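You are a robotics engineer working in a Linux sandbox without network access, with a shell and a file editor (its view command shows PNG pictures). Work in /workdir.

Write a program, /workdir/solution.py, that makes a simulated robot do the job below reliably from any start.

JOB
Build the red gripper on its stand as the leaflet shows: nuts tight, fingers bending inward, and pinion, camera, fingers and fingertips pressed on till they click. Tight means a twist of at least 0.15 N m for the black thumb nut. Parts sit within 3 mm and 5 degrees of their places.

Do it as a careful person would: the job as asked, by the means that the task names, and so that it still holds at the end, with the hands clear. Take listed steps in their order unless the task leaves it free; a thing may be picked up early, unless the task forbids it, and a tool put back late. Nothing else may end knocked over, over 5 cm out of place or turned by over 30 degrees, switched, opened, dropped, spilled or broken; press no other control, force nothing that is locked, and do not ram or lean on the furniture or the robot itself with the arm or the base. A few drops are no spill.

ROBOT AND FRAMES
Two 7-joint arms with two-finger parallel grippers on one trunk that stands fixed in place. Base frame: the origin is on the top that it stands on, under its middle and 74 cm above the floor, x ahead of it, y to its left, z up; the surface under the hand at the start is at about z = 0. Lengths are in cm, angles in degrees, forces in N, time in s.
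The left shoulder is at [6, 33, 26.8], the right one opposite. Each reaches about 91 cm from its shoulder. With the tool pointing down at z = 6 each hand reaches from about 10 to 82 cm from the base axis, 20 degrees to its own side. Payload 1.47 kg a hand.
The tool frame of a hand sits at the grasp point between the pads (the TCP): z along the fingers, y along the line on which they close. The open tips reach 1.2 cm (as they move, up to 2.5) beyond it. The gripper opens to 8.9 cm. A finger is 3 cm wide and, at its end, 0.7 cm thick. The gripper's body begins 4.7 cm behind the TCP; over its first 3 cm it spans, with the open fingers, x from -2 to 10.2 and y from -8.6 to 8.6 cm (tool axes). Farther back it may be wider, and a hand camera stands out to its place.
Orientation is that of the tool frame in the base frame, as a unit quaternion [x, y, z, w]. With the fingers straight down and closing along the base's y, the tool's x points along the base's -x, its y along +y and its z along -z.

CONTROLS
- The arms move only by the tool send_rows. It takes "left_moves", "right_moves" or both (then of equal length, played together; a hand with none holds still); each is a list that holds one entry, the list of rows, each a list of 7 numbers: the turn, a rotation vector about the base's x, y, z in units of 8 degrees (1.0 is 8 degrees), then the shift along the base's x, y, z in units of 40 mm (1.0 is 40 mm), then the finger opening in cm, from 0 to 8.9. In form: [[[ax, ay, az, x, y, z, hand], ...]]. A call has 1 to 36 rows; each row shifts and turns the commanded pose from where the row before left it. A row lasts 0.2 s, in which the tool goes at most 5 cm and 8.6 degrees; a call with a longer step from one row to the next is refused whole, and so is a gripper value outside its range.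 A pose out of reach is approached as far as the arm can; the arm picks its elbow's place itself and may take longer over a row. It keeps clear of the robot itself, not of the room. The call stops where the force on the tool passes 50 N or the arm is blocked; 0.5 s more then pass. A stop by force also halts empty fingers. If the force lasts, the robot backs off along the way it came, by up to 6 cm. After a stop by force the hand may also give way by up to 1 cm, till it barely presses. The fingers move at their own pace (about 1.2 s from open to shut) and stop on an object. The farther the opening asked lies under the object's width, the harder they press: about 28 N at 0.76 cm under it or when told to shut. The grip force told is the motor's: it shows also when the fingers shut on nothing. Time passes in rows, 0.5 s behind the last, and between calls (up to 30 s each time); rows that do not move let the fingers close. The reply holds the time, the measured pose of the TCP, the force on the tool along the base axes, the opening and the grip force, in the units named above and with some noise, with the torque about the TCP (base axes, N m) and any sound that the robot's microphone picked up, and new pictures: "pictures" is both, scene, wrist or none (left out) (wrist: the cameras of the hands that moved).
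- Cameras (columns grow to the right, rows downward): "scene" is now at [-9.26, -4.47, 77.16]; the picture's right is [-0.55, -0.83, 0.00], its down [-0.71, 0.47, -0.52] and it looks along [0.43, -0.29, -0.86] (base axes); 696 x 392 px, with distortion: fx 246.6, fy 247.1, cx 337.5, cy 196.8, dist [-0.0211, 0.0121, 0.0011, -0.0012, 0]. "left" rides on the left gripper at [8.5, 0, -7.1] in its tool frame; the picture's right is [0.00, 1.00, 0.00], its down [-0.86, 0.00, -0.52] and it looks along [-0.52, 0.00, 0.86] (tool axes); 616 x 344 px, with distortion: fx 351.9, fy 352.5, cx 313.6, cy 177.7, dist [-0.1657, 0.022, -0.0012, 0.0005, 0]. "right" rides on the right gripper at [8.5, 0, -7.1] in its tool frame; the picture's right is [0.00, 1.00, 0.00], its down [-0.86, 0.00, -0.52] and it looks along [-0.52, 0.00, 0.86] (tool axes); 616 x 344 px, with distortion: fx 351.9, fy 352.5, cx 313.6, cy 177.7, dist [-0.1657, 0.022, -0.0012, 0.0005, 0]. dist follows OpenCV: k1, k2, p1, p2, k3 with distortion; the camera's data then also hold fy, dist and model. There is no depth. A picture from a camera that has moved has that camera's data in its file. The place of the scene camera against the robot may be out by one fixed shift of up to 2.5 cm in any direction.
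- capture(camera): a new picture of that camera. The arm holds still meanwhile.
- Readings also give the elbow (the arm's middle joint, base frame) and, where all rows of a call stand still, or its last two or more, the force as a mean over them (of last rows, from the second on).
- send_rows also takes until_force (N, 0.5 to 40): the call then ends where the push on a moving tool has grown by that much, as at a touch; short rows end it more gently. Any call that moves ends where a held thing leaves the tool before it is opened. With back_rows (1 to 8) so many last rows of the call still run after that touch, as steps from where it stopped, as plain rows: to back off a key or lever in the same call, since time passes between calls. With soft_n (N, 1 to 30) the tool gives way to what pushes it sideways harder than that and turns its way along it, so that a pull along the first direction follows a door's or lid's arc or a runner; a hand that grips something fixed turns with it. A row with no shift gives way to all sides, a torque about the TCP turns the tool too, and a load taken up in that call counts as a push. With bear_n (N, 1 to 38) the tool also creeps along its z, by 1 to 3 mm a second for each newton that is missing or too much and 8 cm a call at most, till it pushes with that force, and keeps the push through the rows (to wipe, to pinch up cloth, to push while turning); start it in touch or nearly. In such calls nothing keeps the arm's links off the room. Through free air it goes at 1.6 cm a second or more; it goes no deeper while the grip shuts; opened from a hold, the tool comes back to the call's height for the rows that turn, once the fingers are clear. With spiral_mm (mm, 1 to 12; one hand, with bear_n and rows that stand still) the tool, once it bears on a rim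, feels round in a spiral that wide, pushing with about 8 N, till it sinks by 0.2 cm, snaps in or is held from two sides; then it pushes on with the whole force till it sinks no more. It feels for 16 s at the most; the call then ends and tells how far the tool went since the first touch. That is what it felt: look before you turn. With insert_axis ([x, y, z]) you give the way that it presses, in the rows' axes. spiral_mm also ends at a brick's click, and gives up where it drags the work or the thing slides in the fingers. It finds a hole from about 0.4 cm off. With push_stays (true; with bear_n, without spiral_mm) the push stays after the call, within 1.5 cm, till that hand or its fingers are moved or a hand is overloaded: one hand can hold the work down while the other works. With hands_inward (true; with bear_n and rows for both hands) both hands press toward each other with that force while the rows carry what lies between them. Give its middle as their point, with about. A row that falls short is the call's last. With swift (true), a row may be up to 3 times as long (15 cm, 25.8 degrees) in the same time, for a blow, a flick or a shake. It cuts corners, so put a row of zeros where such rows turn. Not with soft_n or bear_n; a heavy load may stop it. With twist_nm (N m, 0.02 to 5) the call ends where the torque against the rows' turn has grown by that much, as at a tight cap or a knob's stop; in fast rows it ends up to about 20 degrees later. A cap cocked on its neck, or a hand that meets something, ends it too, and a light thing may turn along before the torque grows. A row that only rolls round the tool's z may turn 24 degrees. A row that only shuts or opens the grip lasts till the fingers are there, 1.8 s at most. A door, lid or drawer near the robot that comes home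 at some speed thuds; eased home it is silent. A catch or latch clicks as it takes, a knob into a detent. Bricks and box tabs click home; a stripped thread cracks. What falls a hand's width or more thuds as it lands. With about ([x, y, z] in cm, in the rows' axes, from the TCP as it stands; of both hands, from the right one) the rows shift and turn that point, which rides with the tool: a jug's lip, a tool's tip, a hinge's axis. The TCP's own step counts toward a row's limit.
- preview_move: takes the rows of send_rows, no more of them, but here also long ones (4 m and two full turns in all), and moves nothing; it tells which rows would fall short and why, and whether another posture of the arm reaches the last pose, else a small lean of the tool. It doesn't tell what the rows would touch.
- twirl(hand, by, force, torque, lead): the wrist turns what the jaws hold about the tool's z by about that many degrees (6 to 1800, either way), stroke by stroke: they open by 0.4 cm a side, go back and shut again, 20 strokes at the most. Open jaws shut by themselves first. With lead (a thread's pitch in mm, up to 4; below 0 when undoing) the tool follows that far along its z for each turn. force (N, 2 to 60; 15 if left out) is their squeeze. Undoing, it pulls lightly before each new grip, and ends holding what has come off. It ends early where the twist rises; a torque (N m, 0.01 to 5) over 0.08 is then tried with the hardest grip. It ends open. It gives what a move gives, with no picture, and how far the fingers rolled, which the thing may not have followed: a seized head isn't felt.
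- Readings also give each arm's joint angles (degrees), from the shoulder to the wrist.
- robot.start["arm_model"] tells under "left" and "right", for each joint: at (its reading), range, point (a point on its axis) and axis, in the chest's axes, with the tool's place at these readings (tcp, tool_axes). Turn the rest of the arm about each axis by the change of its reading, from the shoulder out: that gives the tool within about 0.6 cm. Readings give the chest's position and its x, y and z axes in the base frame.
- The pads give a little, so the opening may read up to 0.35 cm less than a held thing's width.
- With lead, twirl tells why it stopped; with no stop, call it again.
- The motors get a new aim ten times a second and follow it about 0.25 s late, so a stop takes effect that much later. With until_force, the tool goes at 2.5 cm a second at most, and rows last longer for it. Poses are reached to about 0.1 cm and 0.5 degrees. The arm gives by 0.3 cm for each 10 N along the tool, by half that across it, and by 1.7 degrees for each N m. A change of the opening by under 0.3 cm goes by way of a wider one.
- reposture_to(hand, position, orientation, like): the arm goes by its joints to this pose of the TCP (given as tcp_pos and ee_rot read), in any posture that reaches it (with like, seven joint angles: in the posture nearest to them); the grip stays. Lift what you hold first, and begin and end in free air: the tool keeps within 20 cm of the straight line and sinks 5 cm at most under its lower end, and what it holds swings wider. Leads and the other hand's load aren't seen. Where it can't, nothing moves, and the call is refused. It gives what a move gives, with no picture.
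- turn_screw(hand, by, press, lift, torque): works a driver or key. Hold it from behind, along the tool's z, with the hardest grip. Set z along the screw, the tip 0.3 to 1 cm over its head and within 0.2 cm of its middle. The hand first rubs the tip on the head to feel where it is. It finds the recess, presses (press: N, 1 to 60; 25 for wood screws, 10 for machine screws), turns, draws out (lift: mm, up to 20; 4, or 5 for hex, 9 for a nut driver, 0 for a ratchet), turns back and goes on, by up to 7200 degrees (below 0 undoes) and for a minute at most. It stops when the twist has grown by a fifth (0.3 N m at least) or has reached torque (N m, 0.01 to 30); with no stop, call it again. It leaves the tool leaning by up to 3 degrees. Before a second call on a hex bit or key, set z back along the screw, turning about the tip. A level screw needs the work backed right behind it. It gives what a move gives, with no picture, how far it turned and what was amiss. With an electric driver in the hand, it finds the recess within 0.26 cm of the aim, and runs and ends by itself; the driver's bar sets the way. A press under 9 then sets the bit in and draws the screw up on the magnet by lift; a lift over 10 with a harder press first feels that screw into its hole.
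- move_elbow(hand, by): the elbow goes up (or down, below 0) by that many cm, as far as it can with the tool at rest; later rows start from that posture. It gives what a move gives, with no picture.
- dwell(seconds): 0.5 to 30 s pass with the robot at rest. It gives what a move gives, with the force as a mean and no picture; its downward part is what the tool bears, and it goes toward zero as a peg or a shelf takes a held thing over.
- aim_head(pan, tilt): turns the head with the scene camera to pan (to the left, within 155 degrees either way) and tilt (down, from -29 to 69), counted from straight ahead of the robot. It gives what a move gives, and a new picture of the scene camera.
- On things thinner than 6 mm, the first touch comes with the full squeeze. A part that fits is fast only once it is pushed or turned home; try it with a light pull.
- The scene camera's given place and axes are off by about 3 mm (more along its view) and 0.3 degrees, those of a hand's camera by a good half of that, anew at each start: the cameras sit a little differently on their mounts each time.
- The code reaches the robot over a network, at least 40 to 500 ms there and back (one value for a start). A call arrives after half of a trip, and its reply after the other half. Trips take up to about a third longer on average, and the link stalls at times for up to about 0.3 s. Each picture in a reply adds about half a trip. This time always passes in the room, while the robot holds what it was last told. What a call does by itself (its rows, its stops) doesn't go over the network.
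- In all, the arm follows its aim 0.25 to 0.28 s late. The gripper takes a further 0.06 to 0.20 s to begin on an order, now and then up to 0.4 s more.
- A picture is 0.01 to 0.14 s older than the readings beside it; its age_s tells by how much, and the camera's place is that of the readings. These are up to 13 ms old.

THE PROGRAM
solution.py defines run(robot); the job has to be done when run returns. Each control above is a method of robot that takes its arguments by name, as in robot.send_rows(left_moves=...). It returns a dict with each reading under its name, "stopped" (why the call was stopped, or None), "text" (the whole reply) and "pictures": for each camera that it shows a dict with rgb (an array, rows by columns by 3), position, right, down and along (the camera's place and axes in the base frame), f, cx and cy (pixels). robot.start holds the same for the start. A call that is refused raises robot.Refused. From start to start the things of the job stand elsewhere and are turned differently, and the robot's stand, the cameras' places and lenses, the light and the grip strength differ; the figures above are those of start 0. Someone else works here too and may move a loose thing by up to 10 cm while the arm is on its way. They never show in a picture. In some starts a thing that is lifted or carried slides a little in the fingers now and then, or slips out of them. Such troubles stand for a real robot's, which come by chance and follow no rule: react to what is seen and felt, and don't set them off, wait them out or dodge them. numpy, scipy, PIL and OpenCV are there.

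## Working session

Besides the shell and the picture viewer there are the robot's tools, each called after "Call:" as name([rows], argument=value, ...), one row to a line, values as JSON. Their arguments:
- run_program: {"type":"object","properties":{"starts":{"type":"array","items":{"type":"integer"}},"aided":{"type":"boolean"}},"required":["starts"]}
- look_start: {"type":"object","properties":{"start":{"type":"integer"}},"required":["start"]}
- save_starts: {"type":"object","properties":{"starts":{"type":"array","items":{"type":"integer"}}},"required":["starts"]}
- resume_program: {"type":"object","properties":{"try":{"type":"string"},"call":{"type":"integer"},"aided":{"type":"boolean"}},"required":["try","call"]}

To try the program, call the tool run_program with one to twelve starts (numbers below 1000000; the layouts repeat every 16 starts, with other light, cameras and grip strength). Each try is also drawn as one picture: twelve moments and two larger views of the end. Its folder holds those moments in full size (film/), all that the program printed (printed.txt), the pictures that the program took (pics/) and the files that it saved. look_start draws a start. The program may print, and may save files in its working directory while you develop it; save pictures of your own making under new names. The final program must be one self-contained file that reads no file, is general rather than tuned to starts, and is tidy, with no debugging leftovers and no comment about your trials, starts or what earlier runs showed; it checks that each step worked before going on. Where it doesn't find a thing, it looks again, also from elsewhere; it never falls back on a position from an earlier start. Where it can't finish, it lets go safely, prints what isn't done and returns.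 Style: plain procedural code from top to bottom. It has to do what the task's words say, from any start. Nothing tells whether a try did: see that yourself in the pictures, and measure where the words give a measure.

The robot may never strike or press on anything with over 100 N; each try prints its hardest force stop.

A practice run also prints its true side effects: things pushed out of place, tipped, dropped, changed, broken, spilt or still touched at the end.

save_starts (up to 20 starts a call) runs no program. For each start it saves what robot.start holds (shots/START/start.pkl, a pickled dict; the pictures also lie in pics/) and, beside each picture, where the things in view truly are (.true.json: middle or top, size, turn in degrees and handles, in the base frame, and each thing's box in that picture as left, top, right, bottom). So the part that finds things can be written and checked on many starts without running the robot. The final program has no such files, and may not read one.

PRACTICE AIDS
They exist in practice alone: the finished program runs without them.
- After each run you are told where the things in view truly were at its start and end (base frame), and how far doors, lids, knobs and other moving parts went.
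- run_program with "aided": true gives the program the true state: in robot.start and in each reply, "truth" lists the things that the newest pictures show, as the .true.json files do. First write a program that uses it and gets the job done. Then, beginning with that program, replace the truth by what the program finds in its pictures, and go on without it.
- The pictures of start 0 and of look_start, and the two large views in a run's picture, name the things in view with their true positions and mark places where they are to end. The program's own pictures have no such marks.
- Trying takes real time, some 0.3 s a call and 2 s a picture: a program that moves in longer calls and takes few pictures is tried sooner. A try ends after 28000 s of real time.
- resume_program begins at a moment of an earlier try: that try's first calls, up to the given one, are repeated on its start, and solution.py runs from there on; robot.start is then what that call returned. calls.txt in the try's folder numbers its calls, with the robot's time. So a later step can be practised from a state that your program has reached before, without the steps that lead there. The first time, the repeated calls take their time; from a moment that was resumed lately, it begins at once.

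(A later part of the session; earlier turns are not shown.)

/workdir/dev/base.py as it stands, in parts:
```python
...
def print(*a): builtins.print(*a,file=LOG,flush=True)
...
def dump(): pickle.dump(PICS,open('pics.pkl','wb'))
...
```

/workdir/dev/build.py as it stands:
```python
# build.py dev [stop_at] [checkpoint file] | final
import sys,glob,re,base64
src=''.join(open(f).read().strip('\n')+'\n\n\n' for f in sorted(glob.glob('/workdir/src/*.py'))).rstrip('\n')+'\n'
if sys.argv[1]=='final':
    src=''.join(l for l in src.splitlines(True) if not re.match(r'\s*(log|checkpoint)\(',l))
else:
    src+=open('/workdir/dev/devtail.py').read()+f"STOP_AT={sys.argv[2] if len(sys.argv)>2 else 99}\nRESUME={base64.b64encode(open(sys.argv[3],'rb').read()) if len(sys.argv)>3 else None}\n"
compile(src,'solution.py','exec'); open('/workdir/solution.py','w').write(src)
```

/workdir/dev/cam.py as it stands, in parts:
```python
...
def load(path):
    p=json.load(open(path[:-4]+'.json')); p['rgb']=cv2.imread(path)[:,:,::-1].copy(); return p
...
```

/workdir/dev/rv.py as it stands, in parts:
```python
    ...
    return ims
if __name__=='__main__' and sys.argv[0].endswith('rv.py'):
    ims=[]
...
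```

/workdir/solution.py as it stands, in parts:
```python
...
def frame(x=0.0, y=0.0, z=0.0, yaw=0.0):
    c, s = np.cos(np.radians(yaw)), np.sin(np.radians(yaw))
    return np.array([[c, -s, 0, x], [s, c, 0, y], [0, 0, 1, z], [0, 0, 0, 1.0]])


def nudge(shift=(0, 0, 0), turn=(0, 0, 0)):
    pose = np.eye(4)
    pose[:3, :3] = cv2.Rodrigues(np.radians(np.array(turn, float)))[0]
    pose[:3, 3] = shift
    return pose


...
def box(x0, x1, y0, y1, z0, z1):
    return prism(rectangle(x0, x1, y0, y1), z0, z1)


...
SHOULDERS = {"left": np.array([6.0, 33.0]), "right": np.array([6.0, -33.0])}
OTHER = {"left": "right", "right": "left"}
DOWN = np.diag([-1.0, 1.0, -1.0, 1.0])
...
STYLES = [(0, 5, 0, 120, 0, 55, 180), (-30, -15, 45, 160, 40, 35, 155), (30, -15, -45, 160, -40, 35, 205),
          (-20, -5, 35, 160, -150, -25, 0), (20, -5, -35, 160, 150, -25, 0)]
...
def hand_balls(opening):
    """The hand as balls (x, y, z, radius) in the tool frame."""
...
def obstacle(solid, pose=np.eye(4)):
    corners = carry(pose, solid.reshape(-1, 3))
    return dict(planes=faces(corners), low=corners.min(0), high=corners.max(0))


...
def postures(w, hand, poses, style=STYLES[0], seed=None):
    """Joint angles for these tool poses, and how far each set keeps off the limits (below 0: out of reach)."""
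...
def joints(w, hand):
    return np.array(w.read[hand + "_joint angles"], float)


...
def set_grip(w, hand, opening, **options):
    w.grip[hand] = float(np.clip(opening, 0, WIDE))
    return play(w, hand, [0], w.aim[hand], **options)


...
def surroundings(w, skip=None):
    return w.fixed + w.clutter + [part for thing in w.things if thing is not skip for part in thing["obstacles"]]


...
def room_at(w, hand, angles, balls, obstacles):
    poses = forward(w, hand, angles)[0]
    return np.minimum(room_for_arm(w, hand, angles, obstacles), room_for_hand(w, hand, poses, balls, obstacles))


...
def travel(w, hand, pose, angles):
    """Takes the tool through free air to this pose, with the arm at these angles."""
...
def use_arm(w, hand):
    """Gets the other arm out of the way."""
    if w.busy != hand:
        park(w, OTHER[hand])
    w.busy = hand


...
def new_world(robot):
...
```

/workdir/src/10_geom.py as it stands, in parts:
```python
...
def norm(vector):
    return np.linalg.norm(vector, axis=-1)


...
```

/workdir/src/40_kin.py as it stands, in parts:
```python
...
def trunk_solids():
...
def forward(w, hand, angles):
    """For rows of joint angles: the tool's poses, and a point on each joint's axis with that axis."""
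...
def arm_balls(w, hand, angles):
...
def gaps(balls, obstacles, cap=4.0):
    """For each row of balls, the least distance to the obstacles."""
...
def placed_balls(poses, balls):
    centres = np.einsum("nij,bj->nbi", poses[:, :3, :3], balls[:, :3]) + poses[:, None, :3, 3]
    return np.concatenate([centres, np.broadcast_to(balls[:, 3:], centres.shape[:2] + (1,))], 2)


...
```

```bash
cd /workdir && python3 dev/rv.py 012_start2:114,117,121,124 && cat dev/lib.py dev/sv.py dev/t19.py dev/par.sh | cut -c1-260; python3 -c "
import pickle;s=pickle.load(open('shots/0/start.pkl','rb'));print(s['arm_model']['left']['range'],s['arm_model']['right']['range'])"
```

```text
import glob,sys,pickle,types
sys.path.insert(0,'/workdir/dev')
for _f in sorted(glob.glob('/workdir/src/*.py')): exec(compile(open(_f).read(),_f,'exec'))
from cam import crop,grid,load
log=lambda *a:None
def fake(s):
    d=pickle.load(open(f'/workdir/shots/{s}/start.pkl','rb'))
    return types.SimpleNamespace(arm_model=d['arm_model'],chest=np.array(d['chest position']),read=d)
def draw(view,m,pose,im,M=None,col=(0,255,0),blockers=(),r=12):
    loc=inverse(view['pose'])@pose; idx=edge_points(view,m,loc,blockers); uv=pixels(view,carry(loc,m['points'][idx]))
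    if M is not None: uv=uv@M[:,:2].T+M[:,2]
    for u in uv: cv2.circle(im,(int(u[0]*16),int(u[1]*16)),r,col,-1,cv2.LINE_AA,4)
    return im
exec(open('/workdir/dev/lib.py').read())
def survey_data(s):
    p=[x for x in glob.glob(f'/workdir/runs/0[01][09]_start{s}') if x.split('/')[-1][:3] in('009','010')][0]
    d=pickle.load(open(p+'/views.pkl','rb'))
    for v in d['views']+d['overviews']: v['tone']=cv2.GaussianBlur(np.sqrt(v['rgb'].astype(np.float32)+10),(0,0),0.6)
    w=fake(s); w.bench,w.bounds,w.overviews=d['bench'],d['bounds'],d['overviews']; w.things=[]; w.held=None
    w.fixed=[obstacle(x) for x in trunk_solids()]+[obstacle(box(-300,300,w.bounds[1,1]-2,400,-10,300),w.bench)]
    return w,d['views']
import json,time
np.set_printoptions(precision=2,suppress=True,linewidth=200)
def prepared(s):
    w,vs=survey_data(s); w.stripe=999; w.robot=types.SimpleNamespace(start=w.read)
    for v in w.overviews: v['arms']=np.vstack([np.vstack([arm_balls(w,h,joints(w,h))[1][0],[[*carry(tool(w,h),[2,0,-7]),11],[*SHOULDERS[h],27,9]]]) for h in OTHER])
    sh=shades(w.overviews[-1]['rgb'],1.5).reshape(-1,3); w.bench_shade={None:np.median(sh[sh[:,1]>np.percentile(sh[:,1],85)],0)}
    learn_bench(w,vs); n=len(w.fixed); w.dbg=[]; find_leaflets(w,vs); w.stand=find_stand(w,vs); print(s,len(w.fixed)-n,w.stand[:2,3],round(yaw_of(w.stand),1),w.dbg)
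    w.things=[dict(kind='stand',pose=w.stand,built=True,obstacles=[obstacle(x,w.stand) for x in STAND['solids']])]
    return w,vs
NAMES={'servo motor':'servo','motor driver':'driver','spacer sleeve':'sleeve','guide deck':'deck','slotted cover':'cover','toothed slider':'slider','black thumb nut':'nut','brass pinion':'pinion','gripper finger':'finger','rubber fingertip':'fingertip'}
def truth(s):
    out={}
    for f in glob.glob(f'/workdir/shots/{s}/pics/*.true.json'):
        for t in json.load(open(f))['things']:
            if t['name'] in NAMES: out[tuple(t['centre'])]=(NAMES[t['name']],np.array(t['centre']),t['yaw'])
    return list(out.values())
exec(open('/workdir/dev/sv.py').read())
for s in map(int,sys.argv[1:]):
    w=pickle.load(open(f'/tmp/det{s}.pkl','rb')); w.busy='left'; w.rest={}; t0=time.time()
    for h,side in (('left',1),('right',-1)):
        w.rest[OTHER[h]]=w.rest.get(OTHER[h],postures(w,OTHER[h],frame(*SHOULDERS[OTHER[h]],38,-side*60)@frame(31,0,0,180)@DOWN)[0][0])
        poses=[frame(*SHOULDERS[h],38,side*b)@frame(31,0,0,180)@DOWN for b in range(-50,111,10)]; a=postures(w,h,poses)[0]
        free=room_at(w,h,a,hand_balls(WIDE),w.fixed)>3.5; k=free.argmax()
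        while k+1<len(a) and free[k+1]: k+=1
        w.rest[h]=a[k]
    out=f'{s}:'
    for step in leaflet_steps(w.things[0]):
        costs=mounting_costs(w,step); L=sorted([x for x in w.things if x['kind']==step['kind'] and not x.get('built')],key=lambda x:-x['score']+.003*norm(x['pose'][:2,3]-w.stand[:2,3]))
        if not costs: out+=f" NOMOUNT-{step['kind']}"
        elif L:
            P=direct_picks(w,L[0],L[0]['pose'],costs)
            if P:
                p=P[0]; w.busy=p['hand']; c=costs[p['hand'],p['key']]
                if p['cost']>3.5 or c>4: out+=f" {step['kind']}[{p['hand'][0]} st{STYLES.index(p['style'])} l{p['key'][0]} {p['cost']:.0f}+{c:.0f}]"
            else:
                A=[x for h in OTHER for x in stances(w,h,grips_on(step['kind'],L[0]['pose']),L[0])]
                out+=f" {'RESTAGE' if A else 'NOPICK'}-{step['kind']}{L[0]['pose'][:2,3].round()}"
        if L: forget(w,L[0])
        step.update(pose=goal_of(step),built=True); add_thing(w,step)
    print(out,f'{time.time()-t0:.0f}s')
#!/bin/bash
export OMP_NUM_THREADS=1
python3 $1 0 1 2 3 4 5 6 7 > /tmp/o1 2>&1 &
python3 $1 8 9 10 11 12 13 14 15 > /tmp/o2 2>&1
wait; cat /tmp/o1 /tmp/o2
[[-175.0, 175.0], [-116.0, 118.0], [-175.0, 175.0], [-3.0, 181.0], [-175.0, 175.0], [-95.0, 178.0], [-175.0, 175.0]] [[-175.0, 175.0], [-116.0, 118.0], [-175.0, 175.0], [-3.0, 181.0], [-175.0, 175.0], [-95.0, 178.0], [-175.0, 175.0]]
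```

View /workdir/v/a.png

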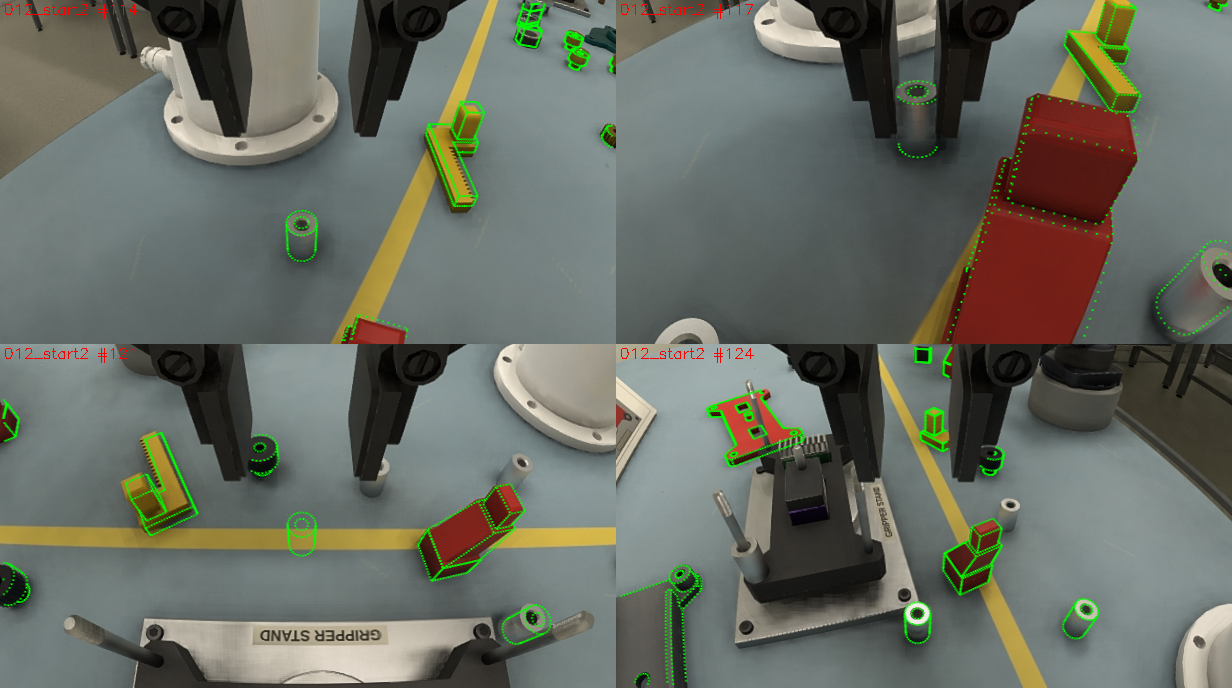

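```bash
cd /workdir && cat > dev/x3.py <<'E'
import pickle, time
def run(robot):
    w = new_world(robot); rec=[]; prev=[]
    rng=np.random.default_rng(int(abs(robot.start['left_wrist_force'][0]*1000+robot.start['right_torque'][1]*1e5+sum(robot.start['left_tcp_pos'])*100)))
    w.fixed+= [obstacle(box(46,300,-300,300,0,28)),obstacle(box(72,300,-300,300,0,300))]
    w.clutter=[obstacle(box(-100,300,-300,300,0,9.8))]
    global jump
    _jump=jump
    def jump(w,hand,pose,angles):
        a=joints(w,hand); ok=_jump(w,hand,pose,angles)
        rec.append(dict(hand=hand,start=a,like=np.array(angles),ok=ok,end=joints(w,hand),other=joints(w,OTHER[hand]),stopped=w.read['stopped'],t=w.read['time'],last=False)); return ok
    for hand,until in (('left',230),('right',460)):
        use_arm(w,hand); set_grip(w,hand,3.0); n=0
        while w.read['time']<until and n<4000:
            n+=1
            if n%40==1: region=rng.choice(4,p=[.3,.3,.15,.25]); st=rng.integers(1,5) if region==1 else 0
            c,r=[(SHOULDERS[hand],(13,25)),(SHOULDERS[hand],(9,20)),(SHOULDERS[OTHER[hand]],(8,18)),((0,0),(6,17))][region]
            a=rng.uniform(-2,2); p=np.array(c)+rng.uniform(*r)*np.array([np.cos(a),np.sin(a)])
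            pose=frame(*p,rng.uniform(13,15),rng.uniform(0,360))@DOWN@nudge(turn=(0,rng.choice([0,0,0,15,-15,30,45,57]),0))
            ang,spare=postures(w,hand,pose,STYLES[st])
            if spare[0]<3 or room_at(w,hand,ang,hand_balls(3.0),surroundings(w))[0]<0.1: continue
            k=len(rec); ok=travel(w,hand,pose,ang[0])
            if len(rec)>k: rec[-1]['last']=bool(np.allclose(rec[-1]['like'],ang[0]))
            n+=4
            if ok:
                shift=pose[:3,2]*0 + [0,0,-1]
                rows=[[0,0,0,0,0,-0.25,3.0]]*10
                try: t=robot.preview_move(**{hand+'_moves':[rows]})['text']
                except Exception as e: t='EXC '+str(e)
                prev.append(dict(hand=hand,angles=joints(w,hand),pose=pose,text=t))
    pickle.dump(dict(rec=rec,prev=prev,arm_model=w.arm_model,chest=w.chest),open('x3.pkl','wb'))
    print(len(rec),sum(r['ok'] for r in rec),len(prev))
E
python3 dev/build.py final && cat dev/x3.py >> solution.py && python3 -c "compile(open('solution.py').read(),'s','exec')"
```

```text
(no output)
```

Call:
run_program(starts=[0,1,2,3,6,9,12,13])

```text
start 0: the program ran to its end; ended at 465 s after 298 calls; force stops 0; side effects: none; picture: runs/013_start0/film.png
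truly, at the start (base frame, cm): servo motor middle [19.5, -9.5, 2.5], turned -153.0 degrees; motor driver middle [21.5, -25.8, 1.6], turned 85.0 degrees; spacer sleeve middle [9.6, -46.5, 1.1], turned 87.0 degrees; spacer sleeve middle [37.4, -14.5, 1.1], turned -113.0 degrees; spacer sleeve middle [17.0, -25.0, 1.1], turned 29.0 degrees; spacer sleeve middle [22.5, -42.8, 1.1], turned 40.0 degrees; guide deck middle [36.5, -24.6, 0.8], turned -79.0 degrees; slotted cover middle [29.6, -90.4, 0.7], turned -5.0 degrees; toothed slider middle [21.9, -31.7, 1.6], turned 37.0 degrees; toothed slider middle [43.5, -71.9, 1.6], turned 148.0 degrees; black thumb nut middle [36.0, -55.4, 1.0], turned -125.0 degrees; black thumb nut middle [19.8, -72.2, 1.0], turned 57.0 degrees; black thumb nut middle [39.0, -40.5, 1.0], turned 45.0 degrees; black thumb nut middle [10.4, -42.2, 1.0], turned -1.0 degrees; brass pinion middle [31.1, -7.0, 0.5], turned 81.0 degrees; gripper finger middle [20.4, -57.9, 2.9], turned -70.0 degrees
truly, at the end (base frame, cm): servo motor middle [19.5, -9.5, 2.5], turned -153.0 degrees; motor driver middle [21.5, -25.8, 1.6], turned 85.0 degrees; spacer sleeve middle [9.6, -46.5, 1.1], turned 87.0 degrees; spacer sleeve middle [37.4, -14.5, 1.1], turned -113.0 degrees; spacer sleeve middle [17.0, -25.0, 1.1], turned 29.0 degrees; spacer sleeve middle [22.5, -42.8, 1.1], turned 40.0 degrees; guide deck middle [36.5, -24.6, 0.8], turned -79.0 degrees; toothed slider middle [21.9, -31.7, 1.6], turned 37.0 degrees; black thumb nut middle [36.0, -55.4, 1.0], turned -125.0 degrees; black thumb nut middle [39.0, -40.5, 1.0], turned 45.0 degrees; black thumb nut middle [10.4, -42.2, 1.0], turned -1.0 degrees; brass pinion middle [31.1, -7.0, 0.5],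 turned 81.0 degrees; gripper finger middle [20.4, -57.9, 2.9], turned -70.0 degrees; gripper finger middle [13.6, -69.4, 2.9], turned -13.0 degrees; palm camera middle [24.9, -9.9, 0.8], turned 2.0 degrees; brass thumb nut middle [29.8, -2.5, 1.0], turned -90.0 degrees
209 208 87

start 1: the program ran to its end; ended at 466 s after 249 calls; force stops 0; side effects: none; picture: runs/013_start1/film.png
truly, at the start (base frame, cm): servo motor middle [19.5, -12.6, 2.5], turned 179.0 degrees; spacer sleeve middle [7.4, 20.4, 1.1], turned 151.0 degrees; spacer sleeve middle [12.1, 18.1, 1.1], turned -71.0 degrees; spacer sleeve middle [30.7, 26.1, 1.1], turned -50.0 degrees; guide deck middle [38.4, 31.5, 0.8], turned -80.0 degrees; slotted cover middle [32.1, -3.8, 0.7], turned 179.0 degrees; toothed slider middle [24.4, 29.9, 1.6], turned 94.0 degrees; toothed slider middle [28.6, -22.1, 1.6], turned 70.0 degrees; black thumb nut middle [12.5, 23.5, 1.0], turned -150.0 degrees; black thumb nut middle [28.0, -16.0, 1.0], turned 85.0 degrees; black thumb nut middle [19.1, 6.0, 1.0], turned -164.0 degrees; black thumb nut middle [23.5, -27.6, 1.0], turned -173.0 degrees; brass pinion middle [39.1, 16.6, 0.5], turned 148.0 degrees; gripper finger middle [11.9, 6.8, 2.9], turned -147.0 degrees; rubber fingertip middle [16.7, 13.5, 1.0], turned -179.0 degrees; gripper finger middle [38.7, -17.1, 2.9], turned -127.0 degrees
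truly, at the end (base frame, cm): servo motor middle [19.5, -12.6, 2.5], turned 179.0 degrees; motor driver middle [20.9, 35.7, 1.6], turned -88.0 degrees; spacer sleeve middle [7.4, 20.4, 1.1], turned 151.0 degrees; spacer sleeve middle [12.1, 18.1, 1.1], turned -71.0 degrees; spacer sleeve middle [30.7, 26.1, 1.1], turned -50.0 degrees; spacer sleeve middle [19.4, 39.7, 1.1], turned 90.0 degrees; guide deck middle [38.4, 31.5, 0.8], turned -80.0 degrees; slotted cover middle [32.1, -3.8, 0.7], turned 179.0 degrees; toothed slider middle [24.4, 29.9, 1.6], turned 94.0 degrees; toothed slider middle [28.6, -22.1, 1.6], turned 70.0 degrees; black thumb nut middle [12.5, 23.5, 1.0], turned -150.0 degrees; black thumb nut middle [28.0, -16.0, 1.0], turned 85.0 degrees; black thumb nut middle [19.1, 6.0, 1.0], turned -164.0 degrees; black thumb nut middle [23.5, -27.6, 1.0], turned -173.0 degrees; brass pinion middle [39.1, 16.6, 0.5], turned 148.0 degrees; gripper finger middle [11.9, 6.8, 2.9], turned -147.0 degrees
182 163 65

start 2: the program ran to its end; ended at 464 s after 251 calls; force stops 0; side effects: none; picture: runs/013_start2/film.png
truly, at the start (base frame, cm): servo motor middle [41.0, 7.0, 2.5], turned -159.0 degrees; motor driver middle [53.9, 37.5, 1.6], turned -63.0 degrees; spacer sleeve middle [24.4, 21.8, 1.1], turned -92.0 degrees; spacer sleeve middle [19.4, 11.1, 1.1], turned -27.0 degrees; spacer sleeve middle [15.2, 24.3, 1.1], turned 101.0 degrees; spacer sleeve middle [29.6, 25.2, 1.1], turned 125.0 degrees; guide deck middle [40.5, 21.8, 0.8], turned -79.0 degrees; slotted cover middle [36.1, -6.4, 0.7], turned -70.0 degrees; toothed slider middle [20.9, 34.0, 1.6], turned -60.0 degrees; toothed slider middle [15.4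, 1.9, 1.6], turned -150.0 degrees; black thumb nut middle [14.4, 8.7, 1.0], turned 172.0 degrees; black thumb nut middle [31.2, -22.2, 1.0], turned 93.0 degrees; black thumb nut middle [24.3, -17.3, 1.0], turned -20.0 degrees; black thumb nut middle [22.9, -4.8, 1.0], turned 102.0 degrees; brass pinion middle [32.3, 44.5, 0.5], turned -173.0 degrees; gripper finger middle [10.0, -12.7, 2.9], turned -160.0 degrees
truly, at the end (base frame, cm): servo motor middle [41.0, 7.0, 2.5], turned -159.0 degrees; motor driver middle [53.9, 37.5, 1.6], turned -63.0 degrees; spacer sleeve middle [24.4, 21.8, 1.1], turned -92.0 degrees; spacer sleeve middle [19.4, 11.1, 1.1], turned -27.0 degrees; spacer sleeve middle [15.2, 24.3, 1.1], turned 101.0 degrees; spacer sleeve middle [29.6, 25.2, 1.1], turned 125.0 degrees; guide deck middle [40.5, 21.8, 0.8], turned -79.0 degrees; slotted cover middle [36.1, -6.4, 0.7], turned -70.0 degrees; toothed slider middle [20.9, 34.0, 1.6], turned -60.0 degrees; toothed slider middle [15.4, 1.9, 1.6], turned -150.0 degrees; black thumb nut middle [14.4, 8.7, 1.0], turned 172.0 degrees; black thumb nut middle [31.2, -22.2, 1.0], turned 93.0 degrees; black thumb nut middle [24.3, -17.3, 1.0], turned -20.0 degrees; black thumb nut middle [22.9, -4.8, 1.0], turned 102.0 degrees; brass pinion middle [32.3, 44.5, 0.5], turned -173.0 degrees; gripper finger middle [10.0, -12.7, 2.9], turned -160.0 degrees
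171 169 78

start 3: the program ran to its end; ended at 467 s after 244 calls; force stops 0; side effects: none; picture: runs/013_start3/film.png
truly, at the start (base frame, cm): servo motor middle [17.1, -24.9, 2.5], turned -86.0 degrees; motor driver middle [11.3, -12.4, 1.6], turned -15.0 degrees; spacer sleeve middle [38.1, -20.7, 1.1], turned 86.0 degrees; spacer sleeve middle [38.4, -24.2, 1.1], turned -17.0 degrees; spacer sleeve middle [45.2, -8.9, 1.1], turned -109.0 degrees; spacer sleeve middle [13.9, -19.8, 1.1], turned -123.0 degrees; guide deck middle [37.0, -10.3, 0.8], turned -86.0 degrees; slotted cover middle [32.7, -45.2, 0.7], turned -9.0 degrees; toothed slider middle [21.4, 12.5, 1.6], turned -46.0 degrees; toothed slider middle [49.2, -65.9, 1.6], turned 131.0 degrees; black thumb nut middle [23.2, -34.0, 1.0], turned 65.0 degrees; black thumb nut middle [22.3, -52.0, 1.0], turned 154.0 degrees; black thumb nut middle [24.9, -17.7, 1.0], turned -86.0 degrees; black thumb nut middle [28.8, -62.5, 1.0], turned 139.0 degrees; brass pinion middle [18.4, -17.6, 0.5], turned -164.0 degrees; gripper finger middle [7.1, -21.3, 2.9], turned -93.0 degrees
truly, at the end (base frame, cm): servo motor middle [17.1, -24.9, 2.5], turned -86.0 degrees; motor driver middle [11.3, -12.4, 1.6], turned -15.0 degrees; spacer sleeve middle [38.1, -20.7, 1.1], turned 86.0 degrees; spacer sleeve middle [38.4, -24.2, 1.1], turned -17.0 degrees; spacer sleeve middle [45.2, -8.9, 1.1], turned -109.0 degrees; spacer sleeve middle [13.9, -19.8, 1.1], turned -123.0 degrees; guide deck middle [37.0, -10.3, 0.8], turned -86.0 degrees; slotted cover middle [32.7, -45.2, 0.7], turned -9.0 degrees; toothed slider middle [21.4, 12.5, 1.6], turned -46.0 degrees; toothed slider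 middle [49.2, -65.9, 1.6], turned 131.0 degrees; black thumb nut middle [23.2, -34.0, 1.0], turned 65.0 degrees; black thumb nut middle [22.3, -52.0, 1.0], turned 154.0 degrees; black thumb nut middle [24.9, -17.7, 1.0], turned -86.0 degrees; brass pinion middle [18.4, -17.6, 0.5], turned -164.0 degrees; gripper finger middle [7.1, -21.3, 2.9], turned -93.0 degrees; rubber fingertip middle [28.6, -15.0, 1.0], turned 10.0 degrees
169 169 73

start 6: the program ran to its end; ended at 463 s after 261 calls; force stops 0; side effects: none; picture: runs/013_start6/film.png
truly, at the start (base frame, cm): servo motor middle [15.6, -25.3, 2.5], turned 1.0 degrees; motor driver middle [21.4, -14.6, 1.6], turned 106.0 degrees; spacer sleeve middle [42.8, -18.2, 1.1], turned -10.0 degrees; spacer sleeve middle [21.3, -5.6, 1.1], turned 180.0 degrees; spacer sleeve middle [35.1, 10.8, 1.1], turned -138.0 degrees; spacer sleeve middle [7.0, -3.3, 1.1], turned 57.0 degrees; guide deck middle [33.0, -8.8, 0.8], turned -102.0 degrees; slotted cover middle [31.7, -44.8, 0.7], turned -121.0 degrees; toothed slider middle [20.9, 9.1, 1.6], turned -180.0 degrees; toothed slider middle [24.8, -66.1, 1.6], turned 116.0 degrees; black thumb nut middle [34.2, -67.0, 1.0], turned -26.0 degrees; black thumb nut middle [35.6, -58.2, 1.0], turned 127.0 degrees; black thumb nut middle [22.9, -57.4, 1.0], turned 38.0 degrees; black thumb nut middle [20.6, -38.5, 1.0], turned 142.0 degrees; brass pinion middle [18.0, -20.3, 0.5], turned -169.0 degrees; gripper finger middle [37.4, -26.0, 2.9], turned 136.0 degrees
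truly, at the end (base frame, cm): servo motor middle [15.6, -25.3, 2.5], turned 1.0 degrees; motor driver middle [21.4, -14.6, 1.6], turned 106.0 degrees; spacer sleeve middle [42.8, -18.2, 1.1], turned -10.0 degrees; spacer sleeve middle [21.3, -5.6, 1.1], turned 180.0 degrees; spacer sleeve middle [35.1, 10.8, 1.1], turned -138.0 degrees; spacer sleeve middle [7.0, -3.3, 1.1], turned 57.0 degrees; guide deck middle [33.0, -8.8, 0.8], turned -102.0 degrees; slotted cover middle [31.7, -44.8, 0.7], turned -121.0 degrees; toothed slider middle [20.9, 9.1, 1.6], turned -180.0 degrees; toothed slider middle [24.8, -66.1, 1.6], turned 116.0 degrees; black thumb nut middle [35.6, -58.2, 1.0], turned 127.0 degrees; black thumb nut middle [22.9, -57.4, 1.0], turned 38.0 degrees; black thumb nut middle [20.6, -38.5, 1.0], turned 142.0 degrees; brass pinion middle [18.0, -20.3, 0.5], turned -169.0 degrees; gripper finger middle [37.4, -26.0, 2.9], turned 136.0 degrees; rubber fingertip middle [36.1, -31.7, 1.0], turned -88.0 degrees
196 185 63

start 9: the program ran to its end; ended at 461 s after 278 calls; force stops 0; side effects: none; picture: runs/013_start9/film.png
truly, at the start (base frame, cm): servo motor middle [11.1, -20.0, 2.5], turned -74.0 degrees; motor driver middle [21.7, -7.7, 1.6], turned -151.0 degrees; spacer sleeve middle [23.6, -23.0, 1.1], turned -159.0 degrees; spacer sleeve middle [27.7, -26.3, 1.1], turned -142.0 degrees; spacer sleeve middle [36.3, -32.4, 1.1], turned -153.0 degrees; spacer sleeve middle [34.6, -22.9, 1.1], turned 82.0 degrees; guide deck middle [41.4, -22.3, 0.8], turned 90.0 degrees; slotted cover middle [39.9, -57.0, 0.7], turned -100.0 degrees; toothed slider middle [17.3, 3.5, 1.6], turned 66.0 degrees; toothed slider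 middle [38.6, -44.4, 1.6], turned 82.0 degrees; black thumb nut middle [30.8, -80.2, 1.0], turned -123.0 degrees; black thumb nut middle [22.8, -44.4, 1.0], turned 115.0 degrees; black thumb nut middle [16.6, -73.3, 1.0], turned 89.0 degrees; black thumb nut middle [27.7, -55.3, 1.0], turned -41.0 degrees; brass pinion middle [5.9, -23.6, 0.5], turned -90.0 degrees; gripper finger middle [23.9, -64.0, 2.9], turned 88.0 degrees
truly, at the end (base frame, cm): servo motor middle [11.1, -20.0, 2.5], turned -74.0 degrees; motor driver middle [21.7, -7.7, 1.6], turned -151.0 degrees; spacer sleeve middle [23.6, -23.0, 1.1], turned -159.0 degrees; spacer sleeve middle [27.7, -26.3, 1.1], turned -142.0 degrees; spacer sleeve middle [36.3, -32.4, 1.1], turned -153.0 degrees; spacer sleeve middle [34.6, -22.9, 1.1], turned 82.0 degrees; guide deck middle [41.4, -22.3, 0.8], turned 90.0 degrees; slotted cover middle [39.9, -57.0, 0.7], turned -100.0 degrees; toothed slider middle [17.3, 3.5, 1.6], turned 66.0 degrees; toothed slider middle [38.6, -44.4, 1.6], turned 82.0 degrees; black thumb nut middle [30.8, -80.2, 1.0], turned -123.0 degrees; black thumb nut middle [22.8, -44.4, 1.0], turned 115.0 degrees; black thumb nut middle [16.6, -73.3, 1.0], turned 89.0 degrees; black thumb nut middle [27.7, -55.3, 1.0], turned -41.0 degrees; brass pinion middle [5.9, -23.6, 0.5], turned -90.0 degrees; gripper finger middle [23.9, -64.0, 2.9], turned 88.0 degrees
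185 185 91

start 12: the program ran to its end; ended at 464 s after 268 calls; force stops 0; side effects: none; picture: runs/013_start12/film.png
truly, at the start (base frame, cm): servo motor middle [39.1, 33.9, 2.5], turned 140.0 degrees; motor driver middle [27.8, 27.9, 1.6], turned -172.0 degrees; spacer sleeve middle [38.5, 21.5, 1.1], turned 63.0 degrees; spacer sleeve middle [38.1, 7.0, 1.1], turned 8.0 degrees; guide deck middle [14.1, 15.8, 0.8], turned 90.0 degrees; slotted cover middle [31.8, -7.9, 0.7], turned -130.0 degrees; toothed slider middle [30.7, 37.8, 1.6], turned 136.0 degrees; toothed slider middle [12.6, -18.7, 1.6], turned 101.0 degrees; black thumb nut middle [36.0, 16.6, 1.0], turned -160.0 degrees; black thumb nut middle [19.5, 3.5, 1.0], turned -46.0 degrees; black thumb nut middle [43.1, 4.7, 1.0], turned -24.0 degrees; black thumb nut middle [23.4, -28.2, 1.0], turned -16.0 degrees; gripper finger middle [35.7, -33.5, 2.9], turned 143.0 degrees; rubber fingertip middle [42.4, -10.8, 1.0], turned 123.0 degrees; gripper finger middle [42.0, -20.4, 2.9], turned 126.0 degrees; rubber fingertip middle [22.7, 13.9, 1.0], turned 168.0 degrees
truly, at the end (base frame, cm): servo motor middle [39.1, 33.9, 2.5], turned 140.0 degrees; motor driver middle [27.8, 27.9, 1.6], turned -172.0 degrees; spacer sleeve middle [38.5, 21.5, 1.1], turned 63.0 degrees; spacer sleeve middle [38.1, 7.0, 1.1], turned 8.0 degrees; spacer sleeve middle [20.3, 39.6, 1.1], turned -59.0 degrees; guide deck middle [14.1, 15.8, 0.8], turned 90.0 degrees; slotted cover middle [31.8, -7.9, 0.7], turned -130.0 degrees; toothed slider middle [30.7, 37.8, 1.6], turned 136.0 degrees; toothed slider middle [12.6, -18.7, 1.6], turned 101.0 degrees; black thumb nut middle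 [36.0, 16.6, 1.0], turned -160.0 degrees; black thumb nut middle [19.5, 3.5, 1.0], turned -46.0 degrees; black thumb nut middle [43.1, 4.7, 1.0], turned -24.0 degrees; gripper finger middle [35.7, -33.5, 2.9], turned 143.0 degrees; rubber fingertip middle [42.4, -10.8, 1.0], turned 123.0 degrees; gripper finger middle [42.0, -20.4, 2.9], turned 126.0 degrees; rubber fingertip middle [22.7, 13.9, 1.0], turned 168.0 degrees
189 187 77

start 13: the program ran to its end; ended at 467 s after 228 calls; force stops 0; side effects: none; picture: runs/013_start13/film.png
truly, at the start (base frame, cm): servo motor middle [22.5, -13.3, 2.5], turned -83.0 degrees; motor driver middle [38.7, -23.6, 1.6], turned 71.0 degrees; spacer sleeve middle [35.9, 9.3, 1.1], turned 152.0 degrees; spacer sleeve middle [19.5, -6.4, 1.1], turned 171.0 degrees; spacer sleeve middle [28.4, -16.9, 1.1], turned 90.0 degrees; spacer sleeve middle [13.8, -12.9, 1.1], turned -3.0 degrees; guide deck middle [35.0, -8.0, 0.8], turned -89.0 degrees; slotted cover middle [40.2, -48.8, 0.7], turned -85.0 degrees; toothed slider middle [10.6, -5.8, 1.6], turned 63.0 degrees; toothed slider middle [27.1, -57.7, 1.6], turned 166.0 degrees; black thumb nut middle [13.1, -22.9, 1.0], turned -115.0 degrees; black thumb nut middle [41.8, -35.0, 1.0], turned 60.0 degrees; black thumb nut middle [28.4, -48.3, 1.0], turned -103.0 degrees; brass pinion middle [17.7, -23.7, 0.5], turned -69.0 degrees; gripper finger middle [34.9, -61.8, 2.9], turned -26.0 degrees; rubber fingertip middle [51.8, -51.5, 1.0], turned 45.0 degrees
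truly, at the end (base frame, cm): servo motor middle [22.5, -13.3, 2.5], turned -83.0 degrees; motor driver middle [38.7, -23.6, 1.6], turned 71.0 degrees; spacer sleeve middle [35.9, 9.3, 1.1], turned 152.0 degrees; spacer sleeve middle [19.5, -6.4, 1.1], turned 171.0 degrees; spacer sleeve middle [28.4, -16.9, 1.1], turned 90.0 degrees; spacer sleeve middle [13.8, -12.9, 1.1], turned -3.0 degrees; guide deck middle [35.0, -8.0, 0.8], turned -89.0 degrees; slotted cover middle [40.2, -48.8, 0.7], turned -85.0 degrees; toothed slider middle [10.6, -5.8, 1.6], turned 63.0 degrees; toothed slider middle [27.1, -57.7, 1.6], turned 166.0 degrees; black thumb nut middle [13.1, -22.9, 1.0], turned -115.0 degrees; black thumb nut middle [41.8, -35.0, 1.0], turned 60.0 degrees; black thumb nut middle [28.4, -48.3, 1.0], turned -103.0 degrees; brass pinion middle [17.7, -23.7, 0.5], turned -69.0 degrees; gripper finger middle [34.9, -61.8, 2.9], turned -26.0 degrees; rubber fingertip middle [51.8, -51.5, 1.0], turned 45.0 degrees
162 155 64
```

```bash
cd /workdir && cat > dev/t20.py <<'E'
exec(open('/workdir/dev/lib.py').read())
np.set_printoptions(precision=1,suppress=True,linewidth=200)
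import collections,re
R=[];P=[]
for s in (0,1,2,3,6,9,12,13):
    d=pickle.load(open(f'/workdir/runs/013_start{s}/x3.pkl','rb')); w=types.SimpleNamespace(arm_model=d['arm_model'],chest=d['chest'])
    for r in d['rec']: r['w']=w; r['s']=s; R.append(r)
    for r in d['prev']: r['w']=w; P.append(r)
fixed=[obstacle(x) for x in trunk_solids()]
def feats(w,hand,A):
    poses,ab=arm_balls(w,hand,A); hb=placed_balls(poses,hand_balls(3.0)); big=hb[:,hand_balls(3.0)[:,3]>0.9]
    _,pts,axes=forward(w,hand,A)
    def seg(P,a,b):
        t=np.clip(((P[...,:3]-a[:,None])*(b-a)[:,None]).sum(-1)/((b-a)**2).sum(-1)[:,None],0,1)
        return (norm(P[...,:3]-a[:,None]-t[...,None]*(b-a)[:,None])-P[...,3]).min(1)
    sh,el,wr=pts[:,1],pts[:,3],pts[:,5]; crook=wr-axes[:,4]*((wr-el)*axes[:,4]).sum(1,keepdims=True)
    base=sh*[1,1,0]
    fl=ab[:,8:]; wb=np.concatenate([wr[:,None],np.zeros((len(A),1,1))],2)
    return dict(hand_col=seg(big,base,sh),hand_up=seg(big,sh,el),hand_fore=seg(big,crook,wr),wrist_col=seg(wb,base,sh),wrist_up=seg(wb,sh,el),post=gaps(hb,fixed[:7],9),arm_post=gaps(ab,fixed[:7],9),z=poses[:,2,3])
if __name__=='__main__':
  last=None
  for r in R:
    if not r['ok']:
        key=(r['start'].round().tobytes(),r['like'].round().tobytes())
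        if key==last: continue
        last=key
        A=np.linspace(r['start'],r['like'],30); f=feats(r['w'],r['hand'],A); p=forward(r['w'],r['hand'],A)[0][:,:3,3]
        d=p[-1]-p[0]; t=np.clip((p-p[0])@d/(d@d),0,1); dev=norm(p-p[0]-t[:,None]*d).max()
        print(r['s'],r['hand'][0],r['start'].round().astype(int),r['like'].round().astype(int),r['last'],r['stopped'] and 'STOP',' '.join(f'{k} {v.min():.1f}/{v[-1]:.1f}' for k,v in f.items()),f'dev {dev:.0f}')
  F=[feats(r['w'],r['hand'],np.linspace(r['start'],r['end'],30)) for r in R if r['ok']]
  for k in F[0]: print(k,np.percentile([f[k].min() for f in F],[0,1,3,10]),np.percentile([f[k][-1] for f in F],[0,1,3,10]))
  print(collections.Counter(re.sub(r'[-\d.]+','#',p['text'])[:160] for p in P).most_common(12))
E
python3 dev/t20.py | cut -c1-330
```

```text
0 r [ 73 -23   2 140   1  64 -18] [ 77  25   0 112  27  15 -39] True None hand_col 29.4/53.1 hand_up 29.4/43.5 hand_fore 8.4/8.4 wrist_col 34.4/46.3 wrist_up 31.4/35.1 post 9.0/9.0 arm_post 6.0/8.0 z 13.0/13.0 dev 3
1 l [-73 -36  17 135 -78  25 129] [-134  -38   35  161 -154  -55   91] True None hand_col 9.6/9.6 hand_up 9.7/9.7 hand_fore 7.9/7.9 wrist_col 23.9/23.9 wrist_up 23.6/23.6 post 9.0/9.0 arm_post 6.0/9.0 z 13.9/13.9 dev 10
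1 l [ 23 -24  18 131 -82  24 -72] [   1  -15   35  152 -164  -56    7] True None hand_col 7.8/7.8 hand_up 8.2/8.2 hand_fore 8.0/9.0 wrist_col 28.3/28.3 wrist_up 27.3/27.3 post 9.0/9.0 arm_post 9.0/9.0 z 13.2/13.6 dev 14
1 l [ 23 -24  18 131 -82  24 -72] [  11  -27   35  154 -160  -50   14] True None hand_col 10.3/10.3 hand_up 11.2/11.2 hand_fore 8.0/8.9 wrist_col 27.1/27.1 wrist_up 26.3/26.3 post 9.0/9.0 arm_post 9.0/9.0 z 13.8/13.8 dev 13
1 r [-111  -32   13  141  -73   18   28] [-124  -34   35  161 -140  -59   53] True None hand_col 11.1/11.1 hand_up 11.1/11.1 hand_fore 8.2/8.2 wrist_col 23.7/23.7 wrist_up 23.4/23.4 post 9.0/9.0 arm_post 9.0/9.0 z 14.6/14.6 dev 12
1 r [-111  -32   13  141  -73   18   28] [-100  -40   35  160 -154  -57   56] True None hand_col 7.9/7.9 hand_up 8.9/8.9 hand_fore 8.2/8.2 wrist_col 24.1/24.1 wrist_up 23.8/23.8 post 9.0/9.0 arm_post 9.0/9.0 z 14.6/14.6 dev 17
1 r [ 49 -31  18 157 -81   4 -91] [  26  -25   35  153 -161  -49  -15] True None hand_col 7.0/7.0 hand_up 8.2/8.2 hand_fore 7.9/8.9 wrist_col 25.7/27.6 wrist_up 25.1/26.7 post 1.0/9.0 arm_post 8.0/9.0 z 13.3/13.5 dev 7
1 r [ -23  -37   25  161 -108  -25   -1] [ -98  -44   35  165 -134  -56   87] True None hand_col 11.5/11.5 hand_up 11.9/11.9 hand_fore 7.9/7.9 wrist_col 21.7/21.7 wrist_up 21.6/21.6 post 9.0/9.0 arm_post 7.0/9.0 z 14.0/14.0 dev 5
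1 r [  -1   10   33  146 -151  -63   24] [ -28   16   35  166 -135  -51    9] True None hand_col 9.5/9.5 hand_up 10.6/10.6 hand_fore 8.6/9.0 wrist_col 20.2/20.2 wrist_up 21.2/21.2 post 7.0/7.0 arm_post 9.0/9.0 z 13.1/13.1 dev 1
1 r [  -1   10   33  146 -151  -63   24] [  35  -43   35  161 -153  -59   21] True None hand_col 7.9/7.9 hand_up 8.4/8.4 hand_fore 8.6/8.7 wrist_col 23.6/23.6 wrist_up 23.4/23.4 post 9.0/9.0 arm_post 9.0/9.0 z 14.9/14.9 dev 1
1 r [  10   29   35  136 -161  -68   26] [  39  -41   35  163 -153  -55   95] True None hand_col 8.7/8.7 hand_up 8.9/8.9 hand_fore 7.9/7.9 wrist_col 22.6/22.6 wrist_up 22.4/22.4 post 7.0/8.0 arm_post 9.0/9.0 z 13.2/13.2 dev 2
1 r [  10   29   35  136 -161  -68   26] [  12   -9   35  147 -171  -56    3] True None hand_col 7.8/7.8 hand_up 8.2/8.2 hand_fore 8.4/9.1 wrist_col 30.9/30.9 wrist_up 29.2/29.2 post 7.0/9.0 arm_post 9.0/9.0 z 13.4/13.7 dev 1
1 r [-114  -34   15  142  -82   21  -61] [-143  -30   35  154 -159  -53   12] True None hand_col 10.1/10.1 hand_up 10.6/10.6 hand_fore 8.1/8.9 wrist_col 27.2/27.2 wrist_up 26.4/26.4 post 9.0/9.0 arm_post 9.0/9.0 z 14.9/14.9 dev 10
1 r [ 18 -47  17 158 -77  10 -55] [ -14  -52   35  165 -153  -50 -169] True None hand_col 8.5/8.5 hand_up 8.5/8.5 hand_fore 7.9/8.7 wrist_col 21.9/21.9 wrist_up 21.8/21.8 post 9.0/9.0 arm_post 9.0/9.0 z 14.1/14.1 dev 7
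1 r [   4  -29   36  154 -159  -53   52] [ -68  -23   35  155 -156  -60   17] True None hand_col 9.4/9.4 hand_up 10.8/10.8 hand_fore 8.2/8.8 wrist_col 26.8/26.8 wrist_up 26.1/26.1 post 9.0/9.0 arm_post 8.0/9.0 z 14.6/14.8 dev 2
1 r [  9 -43  17 149 -68  14 -56] [ -27  -46   35  168 -135  -63 -122] True None hand_col 8.7/8.7 hand_up 8.9/8.9 hand_fore 7.9/8.0 wrist_col 20.0/20.0 wrist_up 19.9/19.9 post 9.0/9.0 arm_post 8.0/8.0 z 13.8/13.8 dev 8
1 r [ 30 -37  18 136 -76  24 -18] [   3  -40   35  161 -154  -56   50] True None hand_col 7.6/7.6 hand_up 8.7/8.7 hand_fore 8.3/8.3 wrist_col 23.7/23.7 wrist_up 23.4/23.4 post 9.0/9.0 arm_post 9.0/9.0 z 14.1/14.1 dev 12
1 r [ -76   15   31  141 -164  -67   20] [-119  -18   33  156 -148  -64   48] False None hand_col 9.7/10.0 hand_up 11.0/11.0 hand_fore 8.2/8.2 wrist_col 26.3/26.3 wrist_up 25.7/25.7 post 9.0/9.0 arm_post 9.0/9.0 z 14.7/16.1 dev 1
1 r [ -76   15   31  141 -164  -67   20] [ -24  -26   35  157 -152  -60   21] True None hand_col 8.9/8.9 hand_up 10.3/10.3 hand_fore 8.5/8.7 wrist_col 25.9/25.9 wrist_up 25.3/25.3 post 9.0/9.0 arm_post 9.0/9.0 z 14.7/14.8 dev 2
1 r [ -76   15   31  141 -164  -67   20] [ -71  -42   35  162 -153  -58   91] True None hand_col 8.9/9.0 hand_up 9.1/9.1 hand_fore 7.9/7.9 wrist_col 23.4/23.4 wrist_up 23.1/23.1 post 9.0/9.0 arm_post 8.0/8.0 z 14.5/14.5 dev 1
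2 r [ 61 -36   2 155 -15  86  -1] [118 -37   0 176 -31  91 156] True None hand_col 5.7/5.7 hand_up 9.6/9.6 hand_fore 7.9/8.5 wrist_col 15.7/15.7 wrist_up 15.7/15.7 post 9.0/9.0 arm_post 4.0/8.0 z 13.0/13.0 dev 1
2 r [  7 -38   1 162 -21  89  62] [ 70 -38   0 176 -32  92 155] True None hand_col 6.2/6.2 hand_up 9.6/9.6 hand_fore 7.9/8.5 wrist_col 16.0/16.0 wrist_up 16.0/16.0 post 9.0/9.0 arm_post 9.0/9.0 z 13.7/13.7 dev 0
6 l [  -1  -52   10  165 -112  -14   83] [ -65  -41   35  160 -154  -58   81] True None hand_col 9.2/9.2 hand_up 9.3/9.3 hand_fore 7.9/8.0 wrist_col 21.6/24.2 wrist_up 21.5/23.8 post 9.0/9.0 arm_post 6.0/7.0 z 14.8/14.9 dev 5
6 l [-114  -36   17  137  -71   21  -93] [-130  -38   35  165 -141  -62 -139] True None hand_col 9.0/9.0 hand_up 9.0/9.0 hand_fore 7.9/8.2 wrist_col 21.9/21.9 wrist_up 21.8/21.8 post 9.0/9.0 arm_post 9.0/9.0 z 14.1/14.1 dev 13
6 l [-97 -40  16 147 -69  18  17] [-131  -41   35  165 -134  -57 -106] True None hand_col 9.0/9.0 hand_up 11.0/11.0 hand_fore 7.9/7.9 wrist_col 21.6/21.6 wrist_up 21.5/21.5 post 9.0/9.0 arm_post 9.0/9.0 z 13.8/13.8 dev 8
6 l [-66 -40  17 155 -78   7  -4] [ -94  -38   35  159 -155  -56   64] True None hand_col 8.6/8.6 hand_up 9.5/9.5 hand_fore 8.1/8.1 wrist_col 24.6/24.6 wrist_up 24.3/24.3 post 9.0/9.0 arm_post 7.0/9.0 z 14.5/14.6 dev 8
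6 l [-75 -34  16 134 -78  26  62] [-104  -35   35  159 -156  -54  134] True None hand_col 9.3/9.3 hand_up 9.4/9.4 hand_fore 7.9/8.2 wrist_col 25.0/25.0 wrist_up 24.5/24.5 post 9.0/9.0 arm_post 7.0/9.0 z 14.1/14.1 dev 12
6 l [-93 -17   0  72   0 126 -15] [-120  -26   18  115  -78   36   55] False None hand_col 42.2/49.8 hand_up 26.8/43.0 hand_fore 8.2/8.2 wrist_col 45.1/45.1 wrist_up 35.1/35.1 post 9.0/9.0 arm_post 9.0/9.0 z 57.6/62.3 dev 8
6 r [ 61  14   1  99   0  67 -79] [ 72  21   0 111  43  38 -89] True None hand_col 47.8/50.0 hand_up 39.8/42.5 hand_fore 7.9/7.9 wrist_col 46.7/46.7 wrist_up 35.1/35.1 post 9.0/9.0 arm_post 8.0/8.0 z 13.5/13.5 dev 1
6 r [ 54 -35   0 162   0  53 -20] [  -3 -106   45  174   46  111  -72] True None hand_col 8.8/8.8 hand_up 8.9/8.9 hand_fore 8.0/8.0 wrist_col 17.0/17.0 wrist_up 17.0/17.0 post 9.0/9.0 arm_post 9.0/9.0 z 14.5/14.5 dev 4
6 r [  0 -36  22 152  -4  85  64] [-53 -32  45 168  -8  85 148] True None hand_col 6.1/6.1 hand_up 8.9/8.9 hand_fore 7.9/8.4 wrist_col 20.2/20.2 wrist_up 20.2/20.2 post 9.0/9.0 arm_post 7.0/9.0 z 13.2/13.2 dev 3
6 r [-95 -71  23 163  24  87  74] [-143 -100   45  174   46  104   17] True None hand_col 9.6/9.7 hand_up 10.2/10.2 hand_fore 8.0/8.8 wrist_col 17.0/17.0 wrist_up 17.0/17.0 post 9.0/9.0 arm_post 7.0/9.0 z 14.3/14.3 dev 0
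6 r [ -76  -41   -3  152   -2   70 -132] [ -88  -37    0  175   30   92 -157] True None hand_col 5.5/5.5 hand_up 9.4/9.4 hand_fore 8.1/8.5 wrist_col 16.5/16.5 wrist_up 16.5/16.5 post 9.0/9.0 arm_post 6.0/9.0 z 13.5/13.7 dev 3
12 r [  2 -38  18 148 -78  15  48] [   5  -35   35  158 -156  -54  162] True None hand_col 9.8/9.8 hand_up 9.9/9.9 hand_fore 7.9/8.6 wrist_col 25.4/25.4 wrist_up 24.9/24.9 post 9.0/9.0 arm_post 9.0/9.0 z 14.4/14.4 dev 14
12 r [  2 -38  18 148 -78  15  48] [  24  -42   35  166 -133  -53   88] True None hand_col 11.5/11.5 hand_up 12.0/12.0 hand_fore 7.9/7.9 wrist_col 21.2/21.2 wrist_up 21.1/21.1 post 3.0/4.0 arm_post 9.0/9.0 z 13.0/13.0 dev 15
13 l [-113  -32   14  144  -83   19  -86] [-141  -25   35  151 -162  -51  -10] True None hand_col 7.7/7.7 hand_up 8.5/8.5 hand_fore 7.9/9.0 wrist_col 28.6/28.6 wrist_up 27.5/27.5 post 9.0/9.0 arm_post 9.0/9.0 z 14.5/14.5 dev 10
13 l [ 23 -34  18 134 -78  25 -57] [  -3  -34   35  158 -156  -53 -165] True None hand_col 10.6/10.6 hand_up 10.7/10.7 hand_fore 7.9/8.6 wrist_col 25.2/25.2 wrist_up 24.7/24.7 post 9.0/9.0 arm_post 9.0/9.0 z 13.9/13.9 dev 12
13 l [-83 -43  18 149 -76  12 -20] [-112  -44   35  161 -153  -60   46] True None hand_col 7.1/7.1 hand_up 8.2/8.2 hand_fore 8.3/8.3 wrist_col 23.5/23.5 wrist_up 23.3/23.3 post 9.0/9.0 arm_post 7.0/9.0 z 15.0/15.0 dev 9
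13 l [-37 -17   0  71   0 126 139] [-19 -96  45 174  46 101   9] True None hand_col 10.8/10.8 hand_up 10.9/10.9 hand_fore 7.9/9.0 wrist_col 17.1/17.1 wrist_up 17.1/17.1 post 9.0/9.0 arm_post 5.0/7.0 z 14.3/14.3 dev 15
13 l [  6 -63  23 167  23  75 107] [ 45 -89  45 174  45  94  50] True None hand_col 10.3/10.3 hand_up 11.4/11.4 hand_fore 7.9/8.3 wrist_col 17.1/17.1 wrist_up 17.1/17.1 post 9.0/9.0 arm_post 9.0/9.0 z 13.9/13.9 dev 2
13 l [-76 -34   0 110   0 104 170] [-120  -88   45  175   45   92  164] True None hand_col 7.0/7.0 hand_up 8.4/8.4 hand_fore 8.6/8.6 wrist_col 16.6/16.6 wrist_up 16.6/16.6 post 9.0/9.0 arm_post 3.0/9.0 z 13.3/13.3 dev 9
13 l [-132  -82   42  173   41   87 -111] [-155  -99   45  173   46  104   41] True None hand_col 9.3/9.3 hand_up 10.3/10.3 hand_fore 7.9/8.4 wrist_col 17.5/17.5 wrist_up 17.5/17.5 post 9.0/9.0 arm_post 9.0/9.0 z 14.3/14.7 dev 0
hand_col [ 7.3  7.8  8.7 10.2] [ 7.3  8.3  9.3 11.8]
hand_up [ 8.3  8.6  9.3 11.2] [ 8.3  9.   9.9 12.5]
hand_fore [7.9 7.9 7.9 7.9] [7.9 7.9 7.9 7.9]
wrist_col [14.9 15.2 15.6 16.6] [14.9 15.5 15.9 18.1]
wrist_up [14.9 15.2 15.6 16.6] [14.9 15.5 15.9 18.1]
post [0. 0. 0. 1.] [0. 0. 1. 3.]
arm_post [0. 0. 1. 4.] [0. 1. 3. 5.]
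z [12.9 13.  13.1 13.2] [13.  13.  13.1 13.4]
[('every row is in reach', 525), ("left hand would fall short: row #, # (row #: the arm would meet the robot's body; short by # cm and # degrees; no clear posture reaches the last pose from here;", 11), ("left hand would fall short: row #, #, # (row #: the arm would meet the robot's body; short by # cm and # degrees; no clear po
```

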